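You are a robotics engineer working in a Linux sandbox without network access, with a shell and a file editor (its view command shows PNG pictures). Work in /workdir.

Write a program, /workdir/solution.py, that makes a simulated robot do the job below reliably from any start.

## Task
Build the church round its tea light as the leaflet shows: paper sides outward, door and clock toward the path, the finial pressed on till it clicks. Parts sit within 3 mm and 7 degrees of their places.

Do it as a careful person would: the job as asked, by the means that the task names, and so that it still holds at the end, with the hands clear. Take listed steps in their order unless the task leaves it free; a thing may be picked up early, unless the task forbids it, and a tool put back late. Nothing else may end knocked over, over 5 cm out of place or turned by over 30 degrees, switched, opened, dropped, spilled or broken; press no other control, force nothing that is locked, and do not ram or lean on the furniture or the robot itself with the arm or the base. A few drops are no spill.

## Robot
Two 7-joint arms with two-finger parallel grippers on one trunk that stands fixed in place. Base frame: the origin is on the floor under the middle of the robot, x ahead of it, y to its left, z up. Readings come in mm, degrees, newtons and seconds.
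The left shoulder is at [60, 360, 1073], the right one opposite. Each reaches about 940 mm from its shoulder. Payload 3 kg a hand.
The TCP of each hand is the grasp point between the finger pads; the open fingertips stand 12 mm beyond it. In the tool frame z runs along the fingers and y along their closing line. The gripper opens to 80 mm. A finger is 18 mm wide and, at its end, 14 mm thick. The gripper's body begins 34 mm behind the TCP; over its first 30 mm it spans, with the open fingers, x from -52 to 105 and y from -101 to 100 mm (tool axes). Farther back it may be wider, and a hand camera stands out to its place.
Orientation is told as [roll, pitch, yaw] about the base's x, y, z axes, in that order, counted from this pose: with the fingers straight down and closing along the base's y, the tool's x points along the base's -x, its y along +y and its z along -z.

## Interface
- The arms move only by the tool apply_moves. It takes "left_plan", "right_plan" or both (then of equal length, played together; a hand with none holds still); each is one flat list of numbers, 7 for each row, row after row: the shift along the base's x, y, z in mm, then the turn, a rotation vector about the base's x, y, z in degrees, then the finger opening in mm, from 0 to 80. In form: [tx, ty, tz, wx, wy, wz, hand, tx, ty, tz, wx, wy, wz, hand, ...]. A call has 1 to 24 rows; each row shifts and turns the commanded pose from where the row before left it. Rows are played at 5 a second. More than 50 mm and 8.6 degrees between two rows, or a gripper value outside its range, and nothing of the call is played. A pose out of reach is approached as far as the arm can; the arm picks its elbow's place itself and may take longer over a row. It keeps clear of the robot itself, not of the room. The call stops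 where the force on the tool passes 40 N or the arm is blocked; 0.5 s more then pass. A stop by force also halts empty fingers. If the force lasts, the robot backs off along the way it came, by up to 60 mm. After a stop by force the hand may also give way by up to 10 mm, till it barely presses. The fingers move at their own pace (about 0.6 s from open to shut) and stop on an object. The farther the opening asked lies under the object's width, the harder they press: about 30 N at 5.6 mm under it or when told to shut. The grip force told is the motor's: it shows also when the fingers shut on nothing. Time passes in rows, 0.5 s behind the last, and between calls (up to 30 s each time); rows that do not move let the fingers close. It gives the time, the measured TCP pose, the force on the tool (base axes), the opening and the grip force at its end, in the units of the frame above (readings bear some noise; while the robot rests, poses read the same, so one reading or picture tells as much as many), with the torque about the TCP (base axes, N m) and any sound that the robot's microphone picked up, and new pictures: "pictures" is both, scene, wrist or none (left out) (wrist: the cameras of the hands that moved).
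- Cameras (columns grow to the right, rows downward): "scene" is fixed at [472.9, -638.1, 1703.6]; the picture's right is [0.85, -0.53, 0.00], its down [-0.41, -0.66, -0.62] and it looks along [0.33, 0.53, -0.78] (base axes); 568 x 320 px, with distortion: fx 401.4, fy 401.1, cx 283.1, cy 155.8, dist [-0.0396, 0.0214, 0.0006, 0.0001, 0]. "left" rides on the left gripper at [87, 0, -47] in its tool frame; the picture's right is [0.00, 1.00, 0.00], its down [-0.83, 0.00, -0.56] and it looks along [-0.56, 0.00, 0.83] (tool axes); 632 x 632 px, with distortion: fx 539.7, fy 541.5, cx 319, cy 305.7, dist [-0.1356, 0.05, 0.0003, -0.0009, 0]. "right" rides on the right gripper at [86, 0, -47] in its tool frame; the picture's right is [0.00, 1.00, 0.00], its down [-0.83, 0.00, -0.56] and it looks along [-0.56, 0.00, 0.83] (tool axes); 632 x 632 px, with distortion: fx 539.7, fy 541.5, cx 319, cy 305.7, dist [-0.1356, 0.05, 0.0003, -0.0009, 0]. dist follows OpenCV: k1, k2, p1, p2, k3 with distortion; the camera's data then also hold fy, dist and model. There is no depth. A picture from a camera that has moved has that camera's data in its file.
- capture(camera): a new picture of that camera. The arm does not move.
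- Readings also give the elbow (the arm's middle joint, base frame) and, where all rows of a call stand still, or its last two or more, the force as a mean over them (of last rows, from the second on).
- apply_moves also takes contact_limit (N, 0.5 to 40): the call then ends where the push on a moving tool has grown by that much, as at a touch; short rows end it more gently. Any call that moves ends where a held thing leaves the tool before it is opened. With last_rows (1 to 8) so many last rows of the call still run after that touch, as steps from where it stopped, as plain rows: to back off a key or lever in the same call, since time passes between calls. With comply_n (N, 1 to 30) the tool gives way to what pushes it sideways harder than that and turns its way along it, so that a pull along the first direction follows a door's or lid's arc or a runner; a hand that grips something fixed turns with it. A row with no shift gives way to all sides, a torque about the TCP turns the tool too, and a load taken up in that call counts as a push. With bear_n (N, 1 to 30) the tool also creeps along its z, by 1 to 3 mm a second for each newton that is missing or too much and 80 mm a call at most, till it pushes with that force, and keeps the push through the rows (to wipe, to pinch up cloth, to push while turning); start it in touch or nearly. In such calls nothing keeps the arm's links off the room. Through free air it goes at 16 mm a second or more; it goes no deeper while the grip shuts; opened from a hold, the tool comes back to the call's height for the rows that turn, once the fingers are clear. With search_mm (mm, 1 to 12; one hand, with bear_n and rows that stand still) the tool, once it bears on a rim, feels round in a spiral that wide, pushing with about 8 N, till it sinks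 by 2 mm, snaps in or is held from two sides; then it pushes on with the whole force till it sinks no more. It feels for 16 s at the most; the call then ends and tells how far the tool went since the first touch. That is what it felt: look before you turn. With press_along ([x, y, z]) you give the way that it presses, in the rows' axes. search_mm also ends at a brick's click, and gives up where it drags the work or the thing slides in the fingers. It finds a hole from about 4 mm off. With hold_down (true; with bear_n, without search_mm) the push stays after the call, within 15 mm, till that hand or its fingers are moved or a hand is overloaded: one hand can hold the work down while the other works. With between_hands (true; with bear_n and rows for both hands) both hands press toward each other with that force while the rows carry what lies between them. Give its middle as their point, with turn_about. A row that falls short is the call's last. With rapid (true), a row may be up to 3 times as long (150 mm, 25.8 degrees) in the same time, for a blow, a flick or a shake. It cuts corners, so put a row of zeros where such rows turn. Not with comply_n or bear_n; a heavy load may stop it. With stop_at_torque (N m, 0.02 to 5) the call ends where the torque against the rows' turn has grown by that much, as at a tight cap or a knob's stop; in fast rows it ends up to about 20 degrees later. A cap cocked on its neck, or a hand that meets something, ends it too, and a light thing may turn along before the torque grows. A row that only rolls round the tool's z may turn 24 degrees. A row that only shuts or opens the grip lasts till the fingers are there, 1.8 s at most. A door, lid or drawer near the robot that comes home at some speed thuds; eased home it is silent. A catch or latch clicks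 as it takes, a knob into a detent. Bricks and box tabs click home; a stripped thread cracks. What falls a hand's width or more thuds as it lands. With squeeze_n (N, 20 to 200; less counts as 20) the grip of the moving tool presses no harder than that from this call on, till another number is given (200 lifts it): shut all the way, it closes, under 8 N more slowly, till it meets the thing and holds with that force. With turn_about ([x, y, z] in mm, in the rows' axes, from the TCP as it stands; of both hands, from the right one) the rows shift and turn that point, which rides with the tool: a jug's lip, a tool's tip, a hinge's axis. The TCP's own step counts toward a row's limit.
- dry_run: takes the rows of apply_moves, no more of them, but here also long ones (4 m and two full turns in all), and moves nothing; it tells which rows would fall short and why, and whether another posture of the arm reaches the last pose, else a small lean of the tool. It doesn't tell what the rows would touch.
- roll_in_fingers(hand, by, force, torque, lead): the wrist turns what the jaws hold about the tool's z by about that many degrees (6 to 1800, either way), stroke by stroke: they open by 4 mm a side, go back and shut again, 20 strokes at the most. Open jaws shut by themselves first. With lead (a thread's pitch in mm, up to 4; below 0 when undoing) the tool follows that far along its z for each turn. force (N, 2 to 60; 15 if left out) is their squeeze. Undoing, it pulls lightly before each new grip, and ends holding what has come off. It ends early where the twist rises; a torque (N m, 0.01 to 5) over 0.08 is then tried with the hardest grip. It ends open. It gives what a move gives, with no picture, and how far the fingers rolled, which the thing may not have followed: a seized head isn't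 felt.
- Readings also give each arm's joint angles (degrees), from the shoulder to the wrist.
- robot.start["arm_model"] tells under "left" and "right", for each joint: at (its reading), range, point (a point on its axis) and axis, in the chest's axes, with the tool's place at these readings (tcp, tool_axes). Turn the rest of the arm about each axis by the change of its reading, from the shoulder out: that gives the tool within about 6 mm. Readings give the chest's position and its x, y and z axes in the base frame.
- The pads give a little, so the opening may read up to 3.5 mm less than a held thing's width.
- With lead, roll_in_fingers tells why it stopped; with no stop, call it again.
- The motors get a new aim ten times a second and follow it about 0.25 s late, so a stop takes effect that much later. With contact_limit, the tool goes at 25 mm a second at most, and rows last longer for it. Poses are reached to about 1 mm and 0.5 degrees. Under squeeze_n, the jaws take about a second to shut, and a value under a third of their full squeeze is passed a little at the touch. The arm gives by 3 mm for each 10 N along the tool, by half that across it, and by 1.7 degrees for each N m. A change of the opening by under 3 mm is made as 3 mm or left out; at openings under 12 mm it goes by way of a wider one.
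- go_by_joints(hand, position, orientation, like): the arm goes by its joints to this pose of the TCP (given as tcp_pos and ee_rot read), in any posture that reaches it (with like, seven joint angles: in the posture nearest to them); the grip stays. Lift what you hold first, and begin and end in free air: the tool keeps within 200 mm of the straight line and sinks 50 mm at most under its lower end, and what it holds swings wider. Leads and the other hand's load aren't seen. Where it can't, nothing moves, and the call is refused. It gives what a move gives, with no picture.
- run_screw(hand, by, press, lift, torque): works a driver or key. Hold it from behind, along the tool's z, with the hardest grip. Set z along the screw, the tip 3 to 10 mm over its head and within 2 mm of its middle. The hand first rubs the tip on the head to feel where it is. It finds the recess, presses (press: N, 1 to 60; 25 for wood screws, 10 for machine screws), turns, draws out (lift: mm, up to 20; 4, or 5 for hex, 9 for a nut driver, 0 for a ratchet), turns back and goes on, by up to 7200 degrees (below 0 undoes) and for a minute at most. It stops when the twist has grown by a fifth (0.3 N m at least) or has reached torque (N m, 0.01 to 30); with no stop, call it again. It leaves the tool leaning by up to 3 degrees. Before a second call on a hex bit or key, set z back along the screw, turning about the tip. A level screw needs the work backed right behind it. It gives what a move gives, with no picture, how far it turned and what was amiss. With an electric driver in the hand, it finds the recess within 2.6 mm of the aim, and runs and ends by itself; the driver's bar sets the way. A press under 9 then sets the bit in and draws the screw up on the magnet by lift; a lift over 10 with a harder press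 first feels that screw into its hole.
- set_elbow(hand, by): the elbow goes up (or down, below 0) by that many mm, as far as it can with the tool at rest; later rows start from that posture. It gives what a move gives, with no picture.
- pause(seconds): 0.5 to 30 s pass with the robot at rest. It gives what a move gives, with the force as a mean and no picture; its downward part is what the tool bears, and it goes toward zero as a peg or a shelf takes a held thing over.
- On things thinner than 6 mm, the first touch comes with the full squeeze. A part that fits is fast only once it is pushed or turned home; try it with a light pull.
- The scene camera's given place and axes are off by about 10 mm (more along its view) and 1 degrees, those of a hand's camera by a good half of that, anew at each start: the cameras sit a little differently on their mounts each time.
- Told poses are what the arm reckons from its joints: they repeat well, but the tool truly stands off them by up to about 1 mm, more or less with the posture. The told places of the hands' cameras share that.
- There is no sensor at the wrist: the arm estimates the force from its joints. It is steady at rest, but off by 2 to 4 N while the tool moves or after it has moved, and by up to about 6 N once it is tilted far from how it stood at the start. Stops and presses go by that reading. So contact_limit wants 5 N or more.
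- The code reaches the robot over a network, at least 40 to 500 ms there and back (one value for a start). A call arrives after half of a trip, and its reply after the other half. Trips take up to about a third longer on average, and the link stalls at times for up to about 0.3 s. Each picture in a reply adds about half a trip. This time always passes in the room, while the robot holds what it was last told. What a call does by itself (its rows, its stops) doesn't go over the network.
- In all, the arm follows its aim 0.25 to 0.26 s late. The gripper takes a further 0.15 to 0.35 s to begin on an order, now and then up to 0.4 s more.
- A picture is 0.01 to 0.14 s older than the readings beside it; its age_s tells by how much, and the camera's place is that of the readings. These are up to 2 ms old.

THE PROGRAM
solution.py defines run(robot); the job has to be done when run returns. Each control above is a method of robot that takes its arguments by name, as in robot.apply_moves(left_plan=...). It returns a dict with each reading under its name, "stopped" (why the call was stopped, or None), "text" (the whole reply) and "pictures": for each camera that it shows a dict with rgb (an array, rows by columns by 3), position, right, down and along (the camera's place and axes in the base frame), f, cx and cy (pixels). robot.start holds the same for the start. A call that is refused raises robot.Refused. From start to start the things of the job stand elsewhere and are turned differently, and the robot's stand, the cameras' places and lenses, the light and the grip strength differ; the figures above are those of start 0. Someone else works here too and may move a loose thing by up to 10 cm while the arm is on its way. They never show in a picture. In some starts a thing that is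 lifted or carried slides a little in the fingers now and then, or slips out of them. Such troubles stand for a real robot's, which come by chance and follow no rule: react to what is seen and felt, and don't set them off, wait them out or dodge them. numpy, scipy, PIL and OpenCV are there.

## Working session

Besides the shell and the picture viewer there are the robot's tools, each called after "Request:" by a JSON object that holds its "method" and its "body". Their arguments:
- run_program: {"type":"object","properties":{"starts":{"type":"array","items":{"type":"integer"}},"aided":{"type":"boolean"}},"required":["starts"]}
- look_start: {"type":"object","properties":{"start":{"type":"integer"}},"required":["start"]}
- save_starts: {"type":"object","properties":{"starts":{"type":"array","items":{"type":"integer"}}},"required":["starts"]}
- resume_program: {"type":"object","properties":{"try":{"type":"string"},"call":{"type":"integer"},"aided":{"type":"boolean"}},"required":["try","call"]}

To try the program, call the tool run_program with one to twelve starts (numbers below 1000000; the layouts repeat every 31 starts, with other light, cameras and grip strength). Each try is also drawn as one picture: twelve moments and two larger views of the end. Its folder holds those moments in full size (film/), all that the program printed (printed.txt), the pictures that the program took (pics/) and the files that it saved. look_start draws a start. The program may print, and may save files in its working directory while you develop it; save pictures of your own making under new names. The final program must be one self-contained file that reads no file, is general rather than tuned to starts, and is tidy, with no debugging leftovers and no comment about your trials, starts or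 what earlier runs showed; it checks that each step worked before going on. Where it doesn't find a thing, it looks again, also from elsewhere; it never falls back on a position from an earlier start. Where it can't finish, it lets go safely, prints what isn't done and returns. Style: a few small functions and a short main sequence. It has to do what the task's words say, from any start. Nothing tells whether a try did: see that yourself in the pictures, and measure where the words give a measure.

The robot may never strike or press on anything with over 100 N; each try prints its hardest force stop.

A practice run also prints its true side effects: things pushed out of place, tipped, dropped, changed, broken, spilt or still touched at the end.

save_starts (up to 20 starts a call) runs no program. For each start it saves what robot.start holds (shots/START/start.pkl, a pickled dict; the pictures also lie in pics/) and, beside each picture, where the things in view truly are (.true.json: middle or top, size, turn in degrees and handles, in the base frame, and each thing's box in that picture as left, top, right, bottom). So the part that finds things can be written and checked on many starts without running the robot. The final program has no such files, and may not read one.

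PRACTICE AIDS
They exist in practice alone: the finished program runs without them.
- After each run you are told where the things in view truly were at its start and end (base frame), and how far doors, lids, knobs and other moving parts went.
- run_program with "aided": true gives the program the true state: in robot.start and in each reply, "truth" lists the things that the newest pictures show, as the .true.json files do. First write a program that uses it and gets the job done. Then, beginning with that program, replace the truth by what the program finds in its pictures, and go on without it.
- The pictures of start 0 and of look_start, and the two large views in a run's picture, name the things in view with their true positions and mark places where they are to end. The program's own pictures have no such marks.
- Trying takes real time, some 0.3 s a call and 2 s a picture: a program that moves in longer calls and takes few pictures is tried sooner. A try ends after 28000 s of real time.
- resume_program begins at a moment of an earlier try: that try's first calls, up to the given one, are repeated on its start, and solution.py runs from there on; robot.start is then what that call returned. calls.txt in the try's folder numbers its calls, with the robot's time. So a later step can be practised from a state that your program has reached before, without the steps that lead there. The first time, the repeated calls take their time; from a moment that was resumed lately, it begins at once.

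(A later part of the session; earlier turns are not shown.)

```bash
cd /workdir && python3 sm.py 030
```

```text
030_start6:
  roof@235r0.0 |INJ |!252 it slipped out of the fingers |MOVED church roof [716. -270. 955.] [674. -224. 965.] t10 call 261 |38 rummage 0.89 |39 closer 0.88 10.27 [676.7 -216.8 919.7]
  finial@426r75.0 snap
  second tree@514l35.0 |HEARD thud 534 |INJ |!534 it slipped out of the fingers |!548 the left arm met something |!563 the left arm met something |HEARD thud, thud 578 |!578 the left arm met something |MOVED belfry [627. -32. 1132.] [627. -110. 959.] t138 call 586 |MOVED spire [627. -32. 1179.] [666. -145. 945.] t112 call 586 |MOVED finial [627. -32. 1218.] [672. -181. 930.] t112 call 586 |68 rummage 0.68 |69 closer 0.7 0.0 [854.4 234.7 909.] cpu157
030_start8:
  tea light@65r0.0 |SLID [0.4 0. -4.5] t0 0
  second wall@145l30.0 via
  blue gable@222l38.0 via
  red door gable@291l15.0 |!304 it slipped out of the fingers |REACH 306 |MOVED red door gable [830. 208. 975.] [854. 86. 952.] t135 call 309 |41 rummage 0.58 |42 closer 0.63 89.81 [754.5 178.5 925.3] |43 rummage 0.42 |44 rummage 0.46 |45 rummage 0.4 |46 rummage 0.53 |47 rummage 0.7 |48 closer 0.83 0.0 [774.7 -32.2 930.4] |!452 the front of the red door gable is not to be seen |49 rummage 0.61 |50 closer 0.68 90.21 [726. 201.7 925.5] |51 rummage 0.42 |52 rummage 0.48 |53 rummage 0.42 |54 rummage 0.54 |55 rummage 0.54 |56 rummage 0.63 |57 closer 0.74 89.8 [802.2 143.2 925.9] |!574 it is out of reach |!576 it is out of reach |!578 it is out of reach |!580 it is out of reach |!582 it is out of reach |!584 it is out of reach |!585 it is out of reach |Not done: red door gable, roof, clock block, belfry, spire, finial, first tree, second tree (red door gable: it is out of reach). cpu564
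```

```bash
cd /workdir && ls && wc -l src/*.py && cat build.py mk.sh && ls runs | head -80
```

```text
bak
build.py
dev.py
dv.py
f0.py
f1.py
f2.py
f3.py
f4.py
fin.py
kp.py
lg.sh
mk.sh
mont.py
my
nv.py
old
pics
rp.py
runs
shots
sm.py
solution.py
src
start0
t1.py
t2.py
t3.py
t4.py
t5.py
t6.py
t7.py
tp.py
v.py
x_drop.py
x_feel.py
x_inj.py
x_ins.py
x_log.py
x_rec.py
x_tree.py
  209 src/p1_geom.py
   82 src/p2_kit.py
  213 src/p3_view.py
  173 src/p4_find.py
  179 src/p5_arm.py
  110 src/p6_plan.py
  436 src/p7_bench.py
  285 src/p8_carry.py
   94 src/p9_main.py
 1781 total
import sys,glob
parts=sorted(glob.glob('/workdir/src/p*.py'))
lim=sys.argv[2] if len(sys.argv)>2 else '9'
txt='\n\n'.join(open(f).read().rstrip('\n')+'\n' for f in parts if f.split('/')[-1][1]<=lim)
if len(sys.argv)>1 and sys.argv[1]!='-': txt+='\n\n'+open(sys.argv[1]).read()
open('/workdir/solution.py','w').write(txt)
compile(txt,'solution.py','exec');print(len(txt.split('\n')),'lines')
cd /workdir; cat x_log.py x_inj.py $1 > /tmp/x.py && python3 build.py /tmp/x.py
002_start1
004_start0
005_start0
006_start0
007_start0
008_start0
008_start19
009_start0
018_start62
018_start64
018_start65
018_start66
018_start67
018_start68
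018_start69
018_start70
018_start71
018_start72
019_start64
020_start64
021_start69
021_start70
022_start64
022_start67
023_start64
024_start63
024_start69
024_start71
024_start72
025_start101
025_start107
025_start108
025_start110
025_start112
025_start113
025_start114
025_start116
025_start119
025_start99
026_start99
028_start0
029_start1
029_start2
029_start4
029_start5
029_start7
029_start9
030_start6
030_start8
```

```bash
cd /workdir && cat src/p1_geom.py src/p2_kit.py src/p3_view.py
```

```text
import collections
import contextlib
import functools

import cv2
import numpy as np
from scipy.ndimage import gaussian_filter1d
from scipy.optimize import least_squares
from scipy.spatial import ConvexHull
from scipy.spatial.transform import Rotation

# ---------------------------------------------------------------- poses (4 x 4, mm)

UP = np.array([0.0, 0.0, 1.0])


def pose(at=(0, 0, 0), roll=0, pitch=0, yaw=0):
    T = np.eye(4)
    T[:3, :3] = Rotation.from_euler("xyz", [roll, pitch, yaw], degrees=True).as_matrix()
    T[:3, 3] = at
    return T


def frame(at, axes):
    """The pose of a point and three axes."""
    T = pose(at)
    T[:3, :3] = Rotation.from_matrix(np.array(axes).T).as_matrix()
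    return T


def inv(T):
    return np.linalg.inv(T)


def carry(T, points):
    return np.asarray(points, float) @ T[:3, :3].T + T[:3, 3]


def spread(poses, points):
    return points @ poses[:, :3, :3].transpose(0, 2, 1) + poses[:, None, :3, 3]


def raised(T, height):
    return pose((0, 0, height)) @ T


def backed(tool, distance):
    """A tool pose drawn back as steeply as the pads allow."""
    return pose(distance * unit(UP - tool[2, 1] * tool[:3, 1])) @ tool


def twist(step):
    """The pose of a shift (mm) and a rotation vector (degrees)."""
    T = pose(step[:3])
    T[:3, :3] = Rotation.from_rotvec(step[3:], degrees=True).as_matrix()
    return T


def untwist(T):
    return np.r_[T[:3, 3], Rotation.from_matrix(T[:3, :3]).as_rotvec(degrees=True)]


def gap(A, B):
    """Distance and angle between two poses."""
    step = untwist(inv(A) @ B)
    return np.linalg.norm(step[:3]), np.linalg.norm(step[3:])


def heading(T):
    return np.degrees(np.arctan2(T[1, 0], T[0, 0]))


def lean(T):
    return np.degrees(np.arccos(np.clip(T[2, 2], -1, 1)))


def unit(v):
    return v / np.maximum(np.linalg.norm(v, axis=-1, keepdims=True), 1e-9)


def first(row):
    return row[0]


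# ---------------------------------------------------------------- shapes


class Solid:
    """A convex solid: its planes, and its edges with the normals of the faces that meet there."""

    def __init__(self, points, paint=None):
        hull = ConvexHull(np.asarray(points, float))
        self.paint = paint
        self.corners = hull.points[hull.vertices]
        self.triangles = hull.points[hull.simplices]
        self.normals = hull.equations[:, :3]
        self.planes = np.unique(hull.equations.round(5) + 0.0, axis=0)
        self.middle = (self.corners.min(0) + self.corners.max(0)) / 2
        self.radius = np.linalg.norm(self.corners - self.middle, axis=1).max()
        self.edges = [(*hull.points[np.delete(hull.simplices[i], k)], self.normals[i], self.normals[j])
                      for i, row in enumerate(hull.neighbors) for k, j in enumerate(row)
                      if i < j and self.normals[i] @ self.normals[j] < 0.99999]

    def distance(self, points):
        return (points @ self.planes[:, :3].T + self.planes[:, 3]).max(1)

    def hides(self, eye, points):
        """Which sight lines from the eye to the points pass through the solid, and do not just graze it."""
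        rays = points - eye
        near = np.linalg.norm(np.cross(unit(rays), self.middle - eye), axis=1) < self.radius
        start = self.planes[:, :3] @ eye + self.planes[:, 3] + 0.15
        rate = rays[near] @ self.planes[:, :3].T
        cross = -start / np.where(abs(rate) < 1e-9, 1e-9, rate)
        enter = np.where(rate < -1e-9, cross, 0).max(1, initial=0)
        leave = np.where(rate > -1e-9, cross, 1).min(1, initial=1)
        near[near] = enter < leave
        return near


@functools.lru_cache(None)
def skin(solid, step):
    """Points spread over a solid's faces."""
    points = []
    for corners in solid.triangles:
        count = int(np.linalg.norm(corners - np.roll(corners, 1, 0), axis=1).max() / step * 1.5) + 1
        shares = [(i, j, count - i - j) for i in range(count + 1) for j in range(count + 1 - i)]
        points.append(np.array(shares) @ corners / count)
    points = np.vstack([solid.corners] + points)
    return points[np.unique(np.floor(points / step + 0.5), axis=0, return_index=True)[1]]


def skins(solids, step):
    return np.vstack([skin(solid, step) for solid in solids])


class Shape:
    """Solids and flat outlines, with points spread along all their edges. Marks are solids that repaint the skin."""

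    def __init__(self, solids, outlines=(), marks=(), step=2.0):
        self.solids, self.outlines, self.marks, self.step, self.paint = solids, outlines, marks, step, solids[0].paint
        self.corners = np.vstack([s.corners for s in solids])
        self.middle = (self.corners.min(0) + self.corners.max(0)) / 2
        edges = [e for s in solids for e in s.edges]
        edges += [(a, b, n, n) for line, n in outlines for a, b in zip(line, np.roll(line, -1, 0))]
        rows = []
        for a, b, left, right in edges:
            count = max(1, int(np.linalg.norm(b - a) / step))
            rows += [(a + (b - a) * (i + 0.5) / count, unit(b - a), left, right) for i in range(count)]
        self.points, self.along, self.left, self.right = np.array(rows, float).transpose(1, 0, 2)
        bend = (self.left * self.right).sum(1)
        self.sharp = (bend < 0.85) | (bend > 0.99999)

    def dots(self):
        """Points on the skin, by paint."""
        points = skins(self.solids, 1.5 * self.step)
        paints = np.array([s.paint for s in self.solids for _ in skin(s, 1.5 * self.step)], object)
        for mark in self.marks:
            paints[mark.distance(points) < 0] = mark.paint
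        return {paint: points[paints == paint] for paint in dict.fromkeys(paints) if paint}

    def bearing(self, placed):
        """This shape joined with the bare solids of shapes placed in its frame."""
        solids = [Solid(carry(T, solid.corners)) for shape, T in placed for solid in shape.solids]
        return Shape(self.solids + solids, self.outlines, self.marks, self.step) if solids else self

    def hides(self, eye, points):
        return np.any([s.hides(eye, points) for s in self.solids], axis=0)

    def showing(self, eye):
        """Indices of the edge points that an eye, given in the shape's frame, can see."""
        sight = unit(eye - self.points)
        left, right = (self.left * sight).sum(1), (self.right * sight).sum(1)
        index = np.flatnonzero((left * right < 0) | (self.sharp & (np.minimum(left, right) > 0.1)))
        return index[~self.hides(eye, self.points[index])]


def unhidden(eye, points, placed):
    """Which points an eye sees with none of the placed shapes before them."""
    clear = np.ones(len(points), bool)
    for shape, T in placed:
        back = inv(T)
        clear[clear] = ~shape.hides(carry(back, eye), carry(back, points[clear]))
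    return clear


def square(x, y, z, at=(0, 0)):
    return [(at[0] + i * x, at[1] + j * y, z) for i, j in ((-1, -1), (1, -1), (1, 1), (-1, 1))]


def circle(radius, z, at=(0, 0), count=24):
    angles = np.arange(count) * 2 * np.pi / count
    return [(at[0] + radius * np.cos(a), at[1] + radius * np.sin(a), z) for a in angles]


def box(x, y, z, paint=None):
    return Solid([(i, j, k) for i in x for j in y for k in z], paint)


def turned(profile, paint=None):
    return Solid([p for radius, z in profile for p in circle(radius, z)], paint)


def slab(outline, y, paint=None):
    return Solid([(x, j, z) for x, z in outline for j in y], paint)


def dial(radius, z):
    return [(x, z + y) for x, y, _ in circle(radius, 0)]
# ---------------------------------------------------------------- the kit and the hand, in their own frames
# A part's origin is the middle of its underside; its front (paper, clock, path) faces -y.

DOWN = pose(pitch=180)
SLOTS = (-63, -21, 21, 63)
STUB = -24.7
PAPER = (-4, -2.9)
GABLE = [(-44, 0), (44, 0), (44, 74), (0, 118), (-44, 74)]


def chamfered(x, y, z, cut, paint):
    x, y = sorted(x), sorted(y)
    top = [(i, j, z[1]) for i in (x[0] + cut, x[1] - cut) for j in (y[0] + cut, y[1] - cut)]
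    return Solid([(i, j, k) for i in x for j in y for k in (z[0], z[1] - cut)] + top, paint)


def peg(z, y=0):
    return chamfered((-6, 6), (y - 6, y + 6), (z, z + 8), 1.5, "wood")


def base_shape():
    inner, groove, outer, across = (-9, -3.35), (-3.35, 3.35), (3.35, 9), (-9, 9)
    bars = ((groove, groove), (inner, inner), (outer, (-9, 3.35)), (across, outer))
    posts = [chamfered(i * (48 + np.array(x)), j * (52 + np.array(y)), (20, 82.2), 1.2, "white")
             for i in (-1, 1) for j in (-1, 1) for x, y in bars]
    holes = [circle(19.7, 20, count=40), circle(11.55, 20, (-98, -30)), circle(11.55, 20, (98, -30))]
    return Shape([box((-120, 120), (-75, 75), (0.4, 20), "white")] + posts, [(np.array(h), UP) for h in holes],
                 [Solid([(x, y, z + i) for x, y, z in hole for i in (-1, 1)], "wood") for hole in holes], 4)


def roof_shape():
    halves = [slab([(0, 60), (i * 59.9, 0), (i * 53.7, 0), (0, 53.7)], (-66, 66), "green") for i in (-1, 1)]
    stub = [slab([(0, 59.9), (i * 17, 43), (i * 17, 83), (0, 83)], (STUB - 17, STUB + 17), "white") for i in (-1, 1)]
    return Shape(halves + stub + [peg(83, STUB)], step=2.5)


def block_shape(height, paint, marks=()):
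    return Shape([box((-17, 17), (-17, 17), (0, height), paint), peg(height)], marks=marks, step=1.5)


def wall_shape(outline, marks):
    return Shape([slab(outline, (-3, 3), "wood")], marks=[slab(outline, PAPER, "paper")] + marks)


BASE = base_shape()
ROOF = roof_shape()
HOLDER = Shape([box((-58, 58), (-82.5, 82.5), (0, 18), "wood")], step=3)
WALL = wall_shape([(-48, 0), (48, 0), (48, 66), (-48, 66)], [box((x - 7, x + 7), PAPER, (17, 47), "gold") for x in (-24, 0, 24)])
DOOR_GABLE = wall_shape(GABLE, [box((-13, 13), PAPER, (0, 47), "red")])
BLUE_GABLE = wall_shape(GABLE, [slab(dial(16, 59), PAPER, "blue")])
CLOCK = block_shape(30, "red", [slab(dial(10, 15.5), (-18, -16), "dial")])
BELFRY = block_shape(40, "white")
SPIRE = Shape([Solid(square(17, 17, 0) + square(17, 17, 16.6) + square(5, 5, 55), "green"),
               turned([(2.5, 55), (2.5, 61.5), (1, 63)], "wood")], step=1.5)
FINIAL = Shape([turned([(7, 0), (7, 11)], "gold"),
                turned([(7, 11), (9.5, 14.2), (9.5, 21.7), (2.2, 30)], "gold")], step=1)
TEA_LIGHT = Shape([turned([(19, 0), (19, 18)], "white"), turned([(2.5, 18), (4.5, 24), (0.7, 36)], "gold")], step=1.5)
TREE = Shape([turned([(12, 16), (17.5, 26), (17, 42), (2, 95)], "bristle"), turned([(10.9, 0), (10.9, 16)], "wood")])
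LEAFLET = Shape([Solid([(x, y, z) for x in (-210, 210) for y, z in ((0, 5.5), (150, 265.5), (152, 264), (2, 4))],
                       "white")], step=8)


@functools.lru_cache(None)
def hand_shape(opening, whole=True):
    """The fingers at an opening and, if whole, the gripper's body, its camera and the wrist."""
    solids = []
    for side in (-1, 1):
        def level(half, near, far, z):
            return [(x, side * (opening / 2 + y), z) for x in (-half, half) for y in (near, far)]
        solids += [Solid(level(9, 0, 14, 12) + level(9, 0, 15, -6.5)),
                   Solid(level(10, 6, 16, -6.5) + level(11, 12, 28, -25) + level(11, 12, 28, -34))]
    if whole:
        solids += [Solid(square(20, 101, -34) + square(31, 104, -100) + square(31, 95, -150)),
                   box((-52, -26), (-19, 19), (-84, -44)),
                   slab([(71, -62), (91, -45), (108, -64), (92, -83), (25, -104), (25, -90)], (-18, 18))]
    return Shape(solids, step=5)


def tip_shape(opening):
    """The bright plates that the hand's camera sees on the fingertips."""
    return Shape([box((10.08, 10.1), side * (opening / 2 + np.array([9, 13.8])), (-6.65, 8.85), "white")
                  for side in (-1, 1)], step=1)
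# ---------------------------------------------------------------- pictures and edge fitting

NUDGES = [twist(0.1 * axis) for axis in np.eye(6)]
PAINTS = {"white": ((-0.04, 0.05), (-0.1, 0.05), (0.9, 9)),
          "paper": ((-0.01, 0.07), (-0.16, -0.02), (0.5, 9)),
          "dial": ((-0.02, 0.22), (-0.28, 0.02), (0.3, 9)),
          "wood": ((0.08, 0.25), (-0.36, -0.17), (0.2, 9)),
          "gold": ((0.08, 0.3), (-1.3, -0.42), (0.1, 9)),
          "red": ((0.45, 1.3), (-0.15, 0.15), (-0.1, 9)),
          "green": ((-0.55, -0.28), (-0.25, -0.08), (0.1, 9)),
          "blue": ((-0.6, -0.1), (0.2, 0.9), (-0.2, 9)),
          "bristle": ((-0.05, 0.07), (-0.1, 0.03), (0.35, 1.25))}


def disc(radius):
    return cv2.getStructuringElement(cv2.MORPH_ELLIPSE, (2 * radius + 1,) * 2)


class View:
    """One picture, from a camera at tool @ mount. Blinds are the placed shapes of the fingers before it."""

    def __init__(self, picture, tool, mount, blinds):
        self.tool, self.mount, self.blinds = tool, mount, blinds
        self.focal = np.array([picture["f"], picture.get("fy", picture["f"])], float)
        self.centre = np.array([picture["cx"], picture["cy"]], float)
        self.dist = np.array(picture.get("dist", np.zeros(5)), float)
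        self.rgb = np.asarray(picture["rgb"], np.uint8)
        self.size = np.array(self.rgb.shape[1::-1])
        self.grains, self.tints = {}, {}

    @property
    def camera(self):
        return self.tool @ self.mount

    def lens(self, points):
        x, y = (points[:, :2] / np.maximum(points[:, 2:], 1)).T.clip(-1.3, 1.3)
        k1, k2, p1, p2, k3 = self.dist
        r = x * x + y * y
        scale = 1 + r * (k1 + r * (k2 + r * k3))
        bent = [x * scale + 2 * p1 * x * y + p2 * (r + 2 * x * x), y * scale + p1 * (r + 2 * y * y) + 2 * p2 * x * y]
        return np.column_stack(bent) * self.focal + self.centre

    def project(self, points):
        return self.lens(carry(inv(self.camera), points))

    def inside(self, pixels, border=3):
        return ((pixels >= border) & (pixels <= self.size - 1 - border)).all(1)

    def rays(self, pixels):
        plain = (np.asarray(pixels, float).reshape(-1, 1, 2) - self.centre) / self.focal
        plain = cv2.undistortPoints(plain, np.eye(3), self.dist)[:, 0]
        return np.column_stack([plain, np.ones(len(plain))]) @ self.camera[:3, :3].T

    def ground(self, pixels, z):
        """Where the sight lines of pixels meet the level z."""
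        eye, rays = self.camera[:3, 3], self.rays(pixels)
        return eye + rays * ((z - eye[2]) / np.minimum(rays[:, 2:], -1e-3))

    def free(self, points, others=()):
        """Which points lie in the picture with neither the hand nor one of the other things before them."""
        return self.inside(self.project(points)) & unhidden(self.camera[:3, 3], points, self.blinds + list(others))

    def edges(self, shape, T, others=()):
        """The visible edge points of a shape: index, pixel and the edge's normal in the picture."""
        index = shape.showing(carry(inv(T), self.camera[:3, 3]))
        index = index[self.free(carry(T, shape.points[index]), others)]
        pixels = self.project(carry(T, shape.points[index]))
        along = self.project(carry(T, shape.points[index] + 0.2 * shape.along[index])) - pixels
        return index, pixels, unit(along)[:, ::-1] * [1, -1]

    def cover(self, placed):
        """The pixels that placed shapes take up."""
        mask = np.zeros(self.rgb.shape[:2], np.uint8)
        for shape, T in placed:
            for solid in shape.solids:
                corners = carry(inv(self.camera) @ T, solid.corners)
                if corners[:, 2].min() > 1:
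                    cv2.fillConvexPoly(mask, cv2.convexHull(np.rint(self.lens(corners)).astype(np.int32)), 1)
        return mask

    def vacant(self, others):
        """The pixels well clear of the hand and the other things."""
        return cv2.dilate(self.cover(self.blinds + list(others)), np.ones((7, 7), np.uint8)) == 0

    def colours(self):
        """Per pixel, the logarithms of redness, blueness and brightness against the dark counter."""
        image = cv2.GaussianBlur(self.rgb.astype(np.float32), (0, 0), 1) + 8
        level = image.mean(2)
        image = np.log(image / np.median(image[level <= np.percentile(level, 40)], axis=0))
        return np.dstack([image[..., 0] - image[..., 1], image[..., 2] - image[..., 1], image.max(2)])

    def tint(self, paint):
        """Per pixel, how well it matches a paint, from 0 to 1."""
        if paint not in self.tints:
            low, high = np.array(PAINTS[paint], np.float32).T
            miss = np.maximum(low - self.colours, self.colours - high).clip(0) / np.float32([0.04, 0.05, 0.2])
            match = np.exp(-np.square(miss).sum(2))
            if paint == "bristle":
                level = self.colours[..., 2]
                rough = cv2.medianBlur(abs(level - cv2.GaussianBlur(level, (0, 0), 2.5)), 5)
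                match *= np.clip(cv2.GaussianBlur(rough, (0, 0), 3) / 0.016 - 0.4, 0, 1)
                match = cv2.morphologyEx(cv2.medianBlur(match, 5), cv2.MORPH_OPEN, disc(6))
            self.tints[paint] = match
        return self.tints[paint]

    def grain(self, blur):
        """Per pixel, the direction of the colour steps near it as a doubled-angle vector of length 0 to 1."""
        if blur not in self.grains:
            image = cv2.GaussianBlur(np.sqrt(self.rgb.astype(np.float32) + 20) * 24, (0, 0), 1.0)
            x, y = (cv2.Sobel(image, -1, *axis, scale=1 / 8) for axis in ((1, 0), (0, 1)))
            tensor = np.dstack([(x * x - y * y).sum(2), (2 * x * y).sum(2), (x * x + y * y).sum(2)])
            tensor = cv2.GaussianBlur(tensor[..., :2] / (tensor[..., 2:] + 20), (0, 0), blur)
            self.grains[blur] = tensor * max(1, blur / 1.5)
        return self.grains[blur]

    def steps(self, pixels, normals, reach):
        """The three strongest colour steps across each edge point: offsets in pixels, and strengths."""
        offsets = np.arange(-reach - 2.5, reach + 2.6, 0.5)
        image, profile = self.rgb.astype(np.float32), 0
        for side in (-1.2, 0, 1.2):
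            middle = pixels + side * normals[:, ::-1] * [1, -1]
            where = (middle[:, None] + offsets[:, None] * normals[:, None]).astype(np.float32)
            profile = profile + cv2.remap(image, where, None, cv2.INTER_LINEAR, borderMode=cv2.BORDER_REPLICATE) / 3
        slope = np.linalg.norm(gaussian_filter1d(profile, 1.3, axis=1, order=1), axis=2) * 2
        before, here, after = slope[:, 3:-5], slope[:, 4:-4], slope[:, 5:-3]
        peaks = np.where((here > before) & (here >= after), here, 0)
        where = offsets[4:-4] + 0.25 * (before - after) / np.minimum(before - 2 * here + after, -1e-6)
        best = np.argsort(-peaks, axis=1)[:, :3]
        return np.take_along_axis(where, best, 1), np.take_along_axis(peaks, best, 1)


def pixel_slopes(view, points, axes):
    """How the pixels of points move per unit of each part of a twist about the given axes, a pose."""
    pixels, local = view.project(points), carry(inv(axes), points)
    return np.array([view.project(carry(axes @ nudge, local)) - pixels for nudge in NUDGES]) / 0.1


def match_edges(view, shape, T, axes, reach, others):
    """Per visible edge point: how a twist moves it across its edge, its miss in pixels, and a weight."""
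    index, pixels, normals = view.edges(shape, T, others)
    if len(index) < 4:
        return np.zeros((0, 6)), np.zeros(0), np.zeros(0)
    offsets, strengths = view.steps(pixels, normals, reach)
    trust = np.clip((strengths - 2.5) / 10, 0, 1) * (strengths / (strengths[:, :1] + 1e-6)) ** 0.5
    weights = trust / (1 + (offsets / (0.4 * reach)) ** 2) ** 2
    best = weights.argmax(1)[:, None]
    slopes = (pixel_slopes(view, carry(T, shape.points[index]), axes) * normals).sum(2).T
    return slopes, np.take_along_axis(offsets, best, 1)[:, 0], np.take_along_axis(weights, best, 1)[:, 0]


def fit(views, shape, T, pivot, slack, others=(), reaches=(6, 4, 3, 2, 2)):
    """Slide a shape's edges onto the pictures. Slack is how far it may stray, per axis of the pivot, a frame
    that rides on the shape. Gives the pose and the share of the visible edge that was found there."""
    stiffness, strayed = 1 / np.square(np.array(slack, float)), np.zeros(6)
    for reach in reaches:
        matches = [match_edges(view, shape, T, T @ pivot, reach, others) for view in views]
        slopes, misses, weights = (np.concatenate(part) for part in zip(*matches))
        if len(misses) < 8:
            return T, 0.0
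        robust = weights
        for _ in range(4):
            weighted = slopes.T * robust
            step = np.linalg.solve(weighted @ slopes + np.diag(stiffness), weighted @ misses - stiffness * strayed)
            robust = weights / (1 + ((misses - slopes @ step) / (0.3 * reach)) ** 2)
        T, strayed = T @ pivot @ twist(step) @ inv(pivot), strayed + step
    return T, float(np.mean((weights > 0.03) & (abs(misses - slopes @ step) < 1.2)))


def grid(spans, step):
    """All twists within the half widths given per axis; step is one number or one per axis."""
    axes = [np.linspace(-half, half, 2 * int(np.ceil(half / size)) + 1)
            for half, size in zip(spans, np.broadcast_to(step, 6))]
    return np.stack(np.meshgrid(*axes), -1).reshape(-1, 6)


def search(views, shape, guesses, pivot, twists, blur=2.0, others=(), keep=3, paint=False):
    """The poses, among the guesses moved by the small twists, that lie best along the pictures' edges
    and, if asked, on the shape's paint."""
    def sample(view, image, points, T):
        shifts = np.tensordot(twists, pixel_slopes(view, points, T @ pivot), 1)
        where = np.rint(view.project(points) + shifts).astype(int).clip(0, view.size - 1)
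        return image[where[..., 1], where[..., 0]]

    found, dots = [], shape.dots[shape.paint]
    dots = dots[::len(dots) // 60 + 1]
    for T in guesses:
        total, count = np.zeros(len(twists)), 0
        for view in views:
            index, _, normals = view.edges(shape, T, others)
            some = np.unique(np.linspace(0, len(index) - 1, min(len(index), 160)).astype(int))
            grain, (x, y) = sample(view, view.grain(blur), carry(T, shape.points[index[some]]), T), normals[some].T
            total += grain[..., 0] @ (x * x - y * y) + grain[..., 1] @ (2 * x * y)
            count += len(some)
            if paint:
                total += len(some) * sample(view, view.tint(shape.paint), carry(T, dots), T).mean(1)
        for _ in range(keep if len(guesses) < 4 else 1):
            best = total.argmax()
            found.append((total[best] / (count + 10), T @ pivot @ twist(twists[best]) @ inv(pivot)))
            total[np.linalg.norm(twists - twists[best], axis=1) < 3] = -1e3
    return [T for _, T in sorted(found, key=first, reverse=True)[:keep]]


def best_fit(views, shape, starts, pivot, slack, others=(), reaches=(6, 4, 3, 2, 2)):
    return max((fit(views, shape, T, pivot, slack, others, reaches) for T in starts), key=lambda pair: pair[1])


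def level_pivot(shape, T):
    """A frame in the middle of a shape that is level when the shape stands at T."""
    pivot = pose(shape.middle)
    if lean(T) > 20:
        pivot[:3, :3] = T[:3, :3].T
    return pivot
```

```bash
cd /workdir && cat src/p4_find.py src/p5_arm.py
```

```text
# ---------------------------------------------------------------- finding things

CELL = 4.0


def patch(shape, rest):
    """The middle and the half sides of the low part of a shape that lies in a rest."""
    corners = carry(rest, shape.corners)
    corners = corners[corners[:, 2] < 70]
    return (corners.min(0) + corners.max(0)) / 2, np.ptp(corners[:, :2], axis=0).clip(18, None) / 2


def spots(views, shape, rest, centre, radius, others, count):
    """The places near centre, a point on the table, where a patch of the shape's paint and size stands out."""
    middle, half = patch(shape, rest)
    ticks = np.arange(-radius, radius + 1, CELL)
    cells = np.stack(np.meshgrid(ticks, ticks, [min(middle[2], 30)]), -1)[:, :, 0] + centre
    tint, seen = np.zeros((2, len(ticks), len(ticks)))
    for view in views:
        pixels = view.project(cells.reshape(-1, 3)).reshape(*tint.shape, 2).astype(np.float32)
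        pixels[np.linalg.norm(cells - view.camera[:3, 3], axis=2) > 750] = -9
        vacant = view.vacant(others).astype(np.float32)
        tint += cv2.remap(view.tint(shape.paint) * vacant, pixels, None, cv2.INTER_LINEAR)
        seen += cv2.remap(vacant, pixels, None, cv2.INTER_LINEAR)
    tint = cv2.morphologyEx(((tint + 0.1) / (seen + 0.25)).astype(np.float32), cv2.MORPH_CLOSE, np.ones((5, 5)))
    score = 0
    reach = int(np.hypot(*half) / CELL) + 7
    plane = np.stack(np.meshgrid(*[np.arange(-reach, reach + 1) * CELL] * 2), -1)
    for yaw in np.arange(0, 180, 600 / half.max() if half.max() > 30 else 180):
        out = (abs(plane @ pose(yaw=yaw)[:2, :2]) - half).max(2)
        inside, ring = out < -1, (out > 7) & (out < 24)
        score = np.maximum(score, cv2.filter2D(tint, -1, inside / inside.sum() - ring / ring.sum()))
    found = []
    while len(found) < count and score.max() > 0.1:
        found.append(cells[np.unravel_index(score.argmax(), score.shape)] * [1, 1, 0] + centre * UP)
        score[np.linalg.norm((cells - found[-1])[..., :2], axis=2) < 1.3 * half.max() + 12] = 0
    return found


def best_views(views, point, others, count=3):
    """The views that show a point best: near, unhidden and well inside the picture."""
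    def merit(view):
        margin = (view.size / 2 - abs(view.project(point[None])[0] - view.size / 2)).min()
        return min(margin, 90) * (0.2 + view.free(point[None], others)[0]) / np.linalg.norm(view.camera[:3, 3] - point)
    return sorted((view for view in views if merit(view) > 0), key=lambda view: -merit(view))[:count]


def likeness(views, shape, T, others):
    """How well the paints show on a shape standing at T, how much its paint shows round it,
    and the share of it that the best view has in sight."""
    matches, halo, sight = collections.defaultdict(list), [], 0
    for view in views:
        shown = []
        for paint, dots in shape.dots.items():
            dots = carry(T, dots[~shape.hides(carry(inv(T), view.camera[:3, 3]), dots)])
            free = view.free(dots, others)
            x, y = np.rint(view.project(dots[free])).astype(int).T
            matches[paint] += view.tint(paint)[y, x].tolist()
            shown += free.tolist()
        away, sight = cv2.distanceTransform(1 - view.cover([(shape, T)]), cv2.DIST_L2, 3), max(sight, np.mean(shown))
        halo += view.tint(shape.paint)[(away > 4) & (away < 12) & view.vacant(others)].tolist()
    weights = {paint: len(match) ** 0.25 for paint, match in matches.items() if len(match) > 5}
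    inside = sum(weight * np.mean(matches[paint]) for paint, weight in weights.items())
    return inside / (sum(weights.values()) + 0.1), sum(halo) / (len(halo) + 20), sight


def facing(eye, shape, T):
    """Those dots of the last mark on the front of a shape standing at T that face an eye."""
    dots = carry(T, shape.dots[shape.marks[-1].paint])
    return dots[unit(eye - dots) @ T[:3, 1] < -0.22]


def painted(views, shape, T, others):
    """How well its last mark shows on the front of a shape standing at T; below 0 if no picture shows that place."""
    scores, paint = [], shape.marks[-1].paint
    for view in views:
        dots = facing(view.camera[:3, 3], shape, T)
        x, y = np.rint(view.project(dots[view.free(dots, others)])).astype(int).T
        if len(x) > 0.25 * len(shape.dots[paint]):
            scores.append(view.tint(paint)[y, x].mean())
    note("painted", "", scores=scores)
    return np.percentile(scores, 75) if scores else -1


def locate(views, shape, guesses, others, spans, slack=(3, 3, 0.3, 0.01, 0.01, 3)):
    """The best pose within spans (per axis of a level frame) of the guesses, and its merit, from 0 to about 1."""
    pivot, coarse = level_pivot(shape, guesses[0]), max(1, max(spans[:3]) / 8)
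    degree = np.degrees(1.5 * coarse / np.linalg.norm(shape.corners[:, :2] - shape.middle[:2], axis=1).max())
    twists = grid(spans, (coarse, coarse, 2 * coarse, degree, degree, degree))
    found = []
    for T in search(views, shape, guesses, pivot, twists, 1 + coarse, others, 6 if shape is FINIAL else 4, True):
        T, share = fit(views, shape, T, pivot, slack, others)
        paint, halo, sight = likeness(views, shape, T, others)
        found.append(((share + paint - halo) / 2 * min(1, sight / (0.1 if shape is LEAFLET else 0.4)), T))
    return max(found, key=first)


def find(views, shape, rests, turns, centre, radius, others, count, enough=0.72, rise=0):
    """Poses of a shape lying in one of its rests near centre, with their merits, the best first."""
    found = []
    for spot in spots(views, shape, rests[0], centre, radius, others, count):
        if found and max(map(first, found)) > enough:
            break
        near = best_views(views, spot + patch(shape, rests[0])[0] * UP, others)
        for rest in rests if near else ():
            size, whole = np.ptp(shape.corners, axis=0).max(), 360 if lean(rest) > 20 else 360 / turns
            step = 0 if whole < 20 else 30 if size < 70 else 15
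            middle = pose(-patch(shape, rest)[0] * [1, 1, 0]) @ rest
            guesses = [pose(spot, yaw=yaw) @ middle for yaw in np.arange(0, whole, step or 360)]
            span = np.clip(size / 2.5, 10, 24)
            slack = (3, 3, 0.3 + rise / 4, 0.01, 0.01, 3)
            merit, T = locate(near, shape, guesses, others, (span, span, rise, 0, 0, step / 2), slack)
            found.append((merit, T))
            if 0.35 < merit < 0.85:
                found[-1] = max(found[-1], locate(near, shape, [T], others, (7, 7, 0, 0, 0, step / 6), slack), key=first)
    return sorted(found, key=first, reverse=True)


def scan(views, shape, poses):
    """How well a shape lies along the pictures' edges and on its paints, at many poses that differ by a shift."""
    def pixels(view, points):
        return view.project(spread(poses, points).reshape(-1, 3)).reshape(len(poses), -1, 2).astype(np.float32)

    total = 0
    for view in views:
        eye = carry(inv(poses.mean(0)), view.camera[:3, 3])
        index = shape.showing(eye)
        index = index[::len(index) // 36 + 1]
        where = pixels(view, shape.points[index])
        x, y = unit(pixels(view, shape.points[index] + shape.along[index]) - where).transpose(2, 0, 1)
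        grain = cv2.remap(view.grain(4), where, None, cv2.INTER_NEAREST)
        shown = {paint: dots[~shape.hides(eye, dots)] for paint, dots in shape.dots.items()}
        tints = [cv2.remap(view.tint(paint), pixels(view, dots[::int(len(dots) ** 0.6)]), None, cv2.INTER_NEAREST)
                 for paint, dots in shown.items() if len(dots)]
        total += (grain[..., 0] * (y * y - x * x) - grain[..., 1] * 2 * x * y).mean(1) + np.hstack(tints).mean(1) / 2
    return total / len(views)


def landings(views, shape, turn, cells, room):
    """The two best poses, with their scores, of a shape that is turned so and has come down over one of the cells."""
    poses = np.tile(turn @ pose(-shape.middle), (len(cells), 1, 1))
    poses[:, :3, 3] += cells
    points = spread(poses, skins(shape.solids, 8))
    heights = room.heights(points, 0)
    drop = (np.minimum(heights, room.table + 20) - points[..., 2]).max(1) + turn[2, 3]
    poses[:, 2, 3] += drop
    buried = (heights > np.maximum(points[..., 2] + drop[:, None] + 3, room.table + 22)).mean(1)
    scores = scan(views, shape, poses) - np.minimum(3 * buried, 0.5)
    elsewhere = np.linalg.norm(cells - cells[scores.argmax()], axis=1) > 25
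    return [(scores[i], poses[i]) for i in (scores.argmax(), np.where(elsewhere, scores, -9).argmax())]


def settle(views, shape, T, room, others):
    """The merit and the pose that refine a rough one: level or, if that fits clearly better, leaning."""
    pivot, found = pose(shape.middle) @ frame((0, 0, 0), T[:3, :3]), []
    for spans, steps, slack, bonus in (((6, 6, 0, 0, 0, 10), 2, (3, 3, 0.3, 0.01, 0.01, 3), 0.04),
                                       ((4, 4, 9, 10, 10, 10), (2, 2, 3, 5, 5, 5), [3] * 6, 0)):
        start = search(views, shape, [T], pivot, grid(spans, steps), 2.5, others, 1, True)[0]
        fitted, share = fit(views, shape, start, pivot, slack, others, (8, 6, 4, 3, 2, 2))
        paint, halo, sight = likeness(views, shape, fitted, others)
        points = carry(fitted, skins(shape.solids, 4))
        depth = np.min([solid.distance(carry(inv(at), points)) for other, at in others for solid in other.solids], 0)
        buried = np.mean((depth < -1.5) & (points[:, 2] > room.table + 21) | (points[:, 2] < room.table - 3))
        found.append(((2 * share + paint - halo) / 3 * min(1, sight / 0.4) - 3 * buried + bonus, fitted))
    return max(found, key=first)


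def rummage(views, shape, turns, centre, radius, room, others):
    """The merit and the pose of a shape that has fallen near centre and lies about in one of the turns."""
    cells = grid((radius, radius, 0, 0, 0, 0), 6 if radius > 50 else 3)[:, :3]
    cells = cells[np.linalg.norm(cells, axis=1) < radius] + centre * [1, 1, 0]
    rough = sorted((pair for turn in turns for pair in landings(views, shape, turn, cells, room)), key=first)
    return max((settle(views, shape, T, room, others) for _, T in rough[-14:]), key=first)
# ---------------------------------------------------------------- arms

BALL = unit(np.array([p for p in np.ndindex(5, 5, 5) if 0 in p or 4 in p]) - 2.0)


class Trouble(Exception):
    """A step did not go as planned."""


class Lost(Trouble):
    """A thing is not where it was thought to be, and has to be looked for."""

    def __init__(self, why, *things):
        super().__init__(why)
        for thing in things:
            thing.lost = True


class Chain:
    """An arm's kinematics, for many postures at once."""

    def __init__(self, model, chest):
        self.zero = np.array(model["at"], float)
        self.points = carry(chest, model["point"])
        self.axes = unit(np.array(model["axis"], float)) @ chest[:3, :3].T
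        self.home = chest @ frame(model["tcp"], model["tool_axes"])
        low, high = np.array(model["range"], float).T
        self.low = np.maximum(low + 5, [-160, -70, -65, 33, -115, -20, -360])
        self.high = np.minimum(high - 5, [160, 85, 65, 165, 115, 170, 360])

    def forward(self, joints):
        """Tool poses, and the points and axes of the joints."""
        turn, shift, points, axes = np.eye(3)[None], np.zeros((len(joints), 3)), [], []
        for angle, point, axis in zip((joints - self.zero).T, self.points, self.axes):
            points.append(turn @ point + shift)
            axes.append(turn @ axis + 0 * shift)
            turn = turn @ Rotation.from_rotvec(np.outer(angle, axis), degrees=True).as_matrix()
            shift = points[-1] - turn @ point
        tools = np.tile(np.eye(4), (len(joints), 1, 1))
        tools[:, :3, :3], tools[:, :3, 3] = turn, shift
        return tools @ self.home, np.stack(points, 1), np.stack(axes, 1)

    def follow(self, targets, joints, rounds=16):
        """Postures for the targets, reached from the given ones, and which of them got there."""
        joints, reached, busy = np.array(joints, float), np.zeros(len(targets), bool), np.arange(len(targets))
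        for _ in range(rounds):
            now, wanted = joints[busy], targets[busy]
            tools, points, axes = self.forward(now)
            turn = Rotation.from_matrix(wanted[:, :3, :3] @ tools[:, :3, :3].transpose(0, 2, 1))
            error = np.hstack([wanted[:, :3, 3] - tools[:, :3, 3], 3 * turn.as_rotvec(degrees=True)])
            reached[busy] = np.linalg.norm(error, axis=1) < 0.5
            slopes = np.concatenate([np.radians(np.cross(axes, tools[:, None, :3, 3] - points)), 3 * axes], 2)
            ease = np.tile([1, 1, 0.15, 1, 0.6, 1, 1], (len(now), 1))
            for _ in range(2):
                eased = slopes * ease[..., None]
                step = (eased @ np.linalg.solve(slopes.transpose(0, 2, 1) @ eased + 0.1 * np.eye(6),
                                                error[..., None]))[..., 0]
                ease[((now >= self.high) & (step > 0)) | ((now <= self.low) & (step < 0))] = 1e-4
            step *= np.minimum(1, 25 / (abs(step).max(1, keepdims=True) + 1e-9))
            joints[busy] = np.where(reached[busy, None], now, np.clip(now + step, self.low, self.high))
            busy = busy[~reached[busy]]
            if not len(busy):
                break
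        return joints, reached

    def strain(self, joints):
        """How awkward postures are: near their limits, stretched or twisted."""
        room = np.minimum(joints - self.low, self.high - joints)
        return (np.clip(1 - room / 20, 0, 1) ** 2).sum(1) * 2 + (joints[:, 2] / 50) ** 2 + (joints[:, 4] / 90) ** 2

    def outline(self, joints):
        """Tool poses, and points on balls that stand for the forearm and the wrist."""
        tools, points, axes = self.forward(joints)
        wrist, down = points[:, 5], tools[:, :3, 2]
        along = axes[:, 4] * np.sign(self.axes[4] @ (self.points[5] - self.points[3]))
        aside = unit(np.cross(points[:, 6] - wrist, down))
        balls = [(wrist - back * along + out * aside, radius) for back, out, radius in
                 ((0, 0, 55), (0, 80, 50), (70, 85, 42), (140, 70, 45), (210, 20, 58), (290, 0, 60), (370, 0, 60))]
        balls += [(tools[:, :3, 3] - back * down, 46) for back in (150, 190, 230)]
        return tools, np.concatenate([centre[:, None] + radius * BALL for centre, radius in balls], 1)

    def solve(self, targets, barred=None):
        """The easiest posture for each target and its strain, which is infinite where there is none."""
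        reach = targets[:, :3, 3] - 200 * targets[:, :3, 2] - self.points[0]
        swing = np.degrees(np.arctan2(reach[:, 1], reach[:, 0])) * np.sign(self.axes[0, 2])
        seeds = np.array([[-0.6 * elbow, 20, elbow, 90, 0, 70, wrist] for elbow in (0, -40, 40)
                          for wrist in (-160, -45, 70)])[:, None] + np.outer(swing, np.eye(7)[0])
        joints, reached = self.follow(np.tile(targets, (len(seeds), 1, 1)), seeds.reshape(-1, 7), 20)
        if barred and reached.any():
            reached[reached] = ~barred(joints[reached])
        strain = np.where(reached, self.strain(joints), np.inf).reshape(len(seeds), -1)
        return joints.reshape(seeds.shape)[strain.argmin(0), np.arange(len(targets))], strain.min(0)


class Arm:
    """One arm with its gripper. Its camera stands at tool @ mount and its load, if any, at tool @ hold.
    Moves count from aim, the commanded pose, which is kept in step with the readings."""

    def __init__(self, robot, name):
        start, picture = robot.start, robot.start["pictures"][name]
        self.robot, self.name, self.side = robot, name, 1 if name == "left" else -1
        self.chain = Chain(start["arm_model"][name], frame(start["chest position"], start["chest axes"]))
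        self.calibrated, self.parked, self.load, self.hold, self.aim, self.clicks = False, False, None, None, None, 0
        self.read(start)
        self.mount = inv(self.tool) @ frame(picture["position"], [picture[k] for k in ("right", "down", "along")])
        self.grip = min(80.0, self.opening)

    def read(self, reply):
        self.reply = reply
        self.tool = pose(reply[f"{self.name}_tcp_pos"], *reply[f"{self.name}_ee_rot"]) @ DOWN
        self.joints = np.array(reply[f"{self.name}_joint angles"], float)
        self.opening = float(reply[f"{self.name}_opening"])
        self.push = float(reply[f"{self.name}_contact_force"][2])
        self.clicks += any(sound in str(reply.get("heard")) for sound in ("snap", "click"))
        if reply["stopped"] or "out of reach" in reply["text"] or self.aim is None:
            self.aim = self.tool.copy()
        elif abs(self.push) < 8:
            self.aim = self.aim @ twist(0.6 * untwist(inv(self.aim) @ self.tool))
        if self.load and (self.opening < 1.5 or "left the tool" in str(reply["stopped"])):
            thing, self.load = self.load, None
            thing.last = self.tool @ self.hold
            raise Lost("it slipped out of the fingers", thing)

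    def trace(self, poses, **options):
        """Pass through poses, one a row; False if the move was stopped."""
        for done in range(0, len(poses), 24):
            plan = []
            for T in poses[done:done + 24]:
                plan += [*(T - self.aim)[:3, 3].tolist(), *untwist(T @ inv(self.aim))[3:].tolist(), self.grip]
                self.aim = T.copy()
            try:
                self.read(self.robot.apply_moves(**{f"{self.name}_plan": plan}, **options))
            except self.robot.Refused as refusal:
                self.aim = self.tool.copy()
                raise Trouble(f"a move was refused: {refusal}") from refusal
            if self.reply["stopped"]:
                return False
        return True

    def move(self, T, pace, **options):
        """Go straight to a pose at pace mm a row; False if the move was stopped."""
        way, (length, angle) = untwist(inv(self.aim) @ T), gap(self.aim, T)
        count = 1 + int(max(length / pace, angle / min(7, pace / 2)))
        return self.trace([self.aim @ twist(way * (i + 1) / count) for i in range(count)], **options)

    def go(self, T, pace=15.0, **options):
        if max(gap(self.aim, T)) > 0.1 and not self.move(T, pace, **options):
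            raise Trouble(f"the {self.name} hand met something")

    def descend(self, T):
        """Go to a pose through air that should be free, ready to stop at a touch."""
        self.go(T, 5, contact_limit=12)

    def swing(self, joints):
        """Go by the joints into a posture or, if the robot refuses that, by rows along the same way."""
        far = abs(joints - self.joints).max()
        if far < 1:
            return
        tool = self.chain.forward(joints[None])[0][0]
        angles = Rotation.from_matrix((tool @ DOWN)[:3, :3]).as_euler("xyz", degrees=True)
        try:
            reply = self.robot.go_by_joints(hand=self.name, position=tool[:3, 3].tolist(),
                                            orientation=angles.tolist(), like=joints.tolist())
            self.aim = tool
            self.read(reply)
        except self.robot.Refused:
            note("refused", self.name, at=self.joints.round(), to=joints.round())
            self.trace(self.chain.forward(np.linspace(self.joints, joints, int(far / 1.5) + 3)[1:])[0])
        if self.reply["stopped"]:
            raise Trouble(f"the {self.name} arm met something")

        self.grip = float(np.clip(opening, 0, 80))
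        self.trace([self.aim])

    def look(self):
        self.trace([self.aim] * 2, pictures="wrist")
        picture = self.reply["pictures"].get(self.name) or self.robot.capture(camera=self.name)["pictures"][self.name]
        return View(picture, self.tool, self.mount, [(hand_shape(round(self.opening), False), self.tool)])
```

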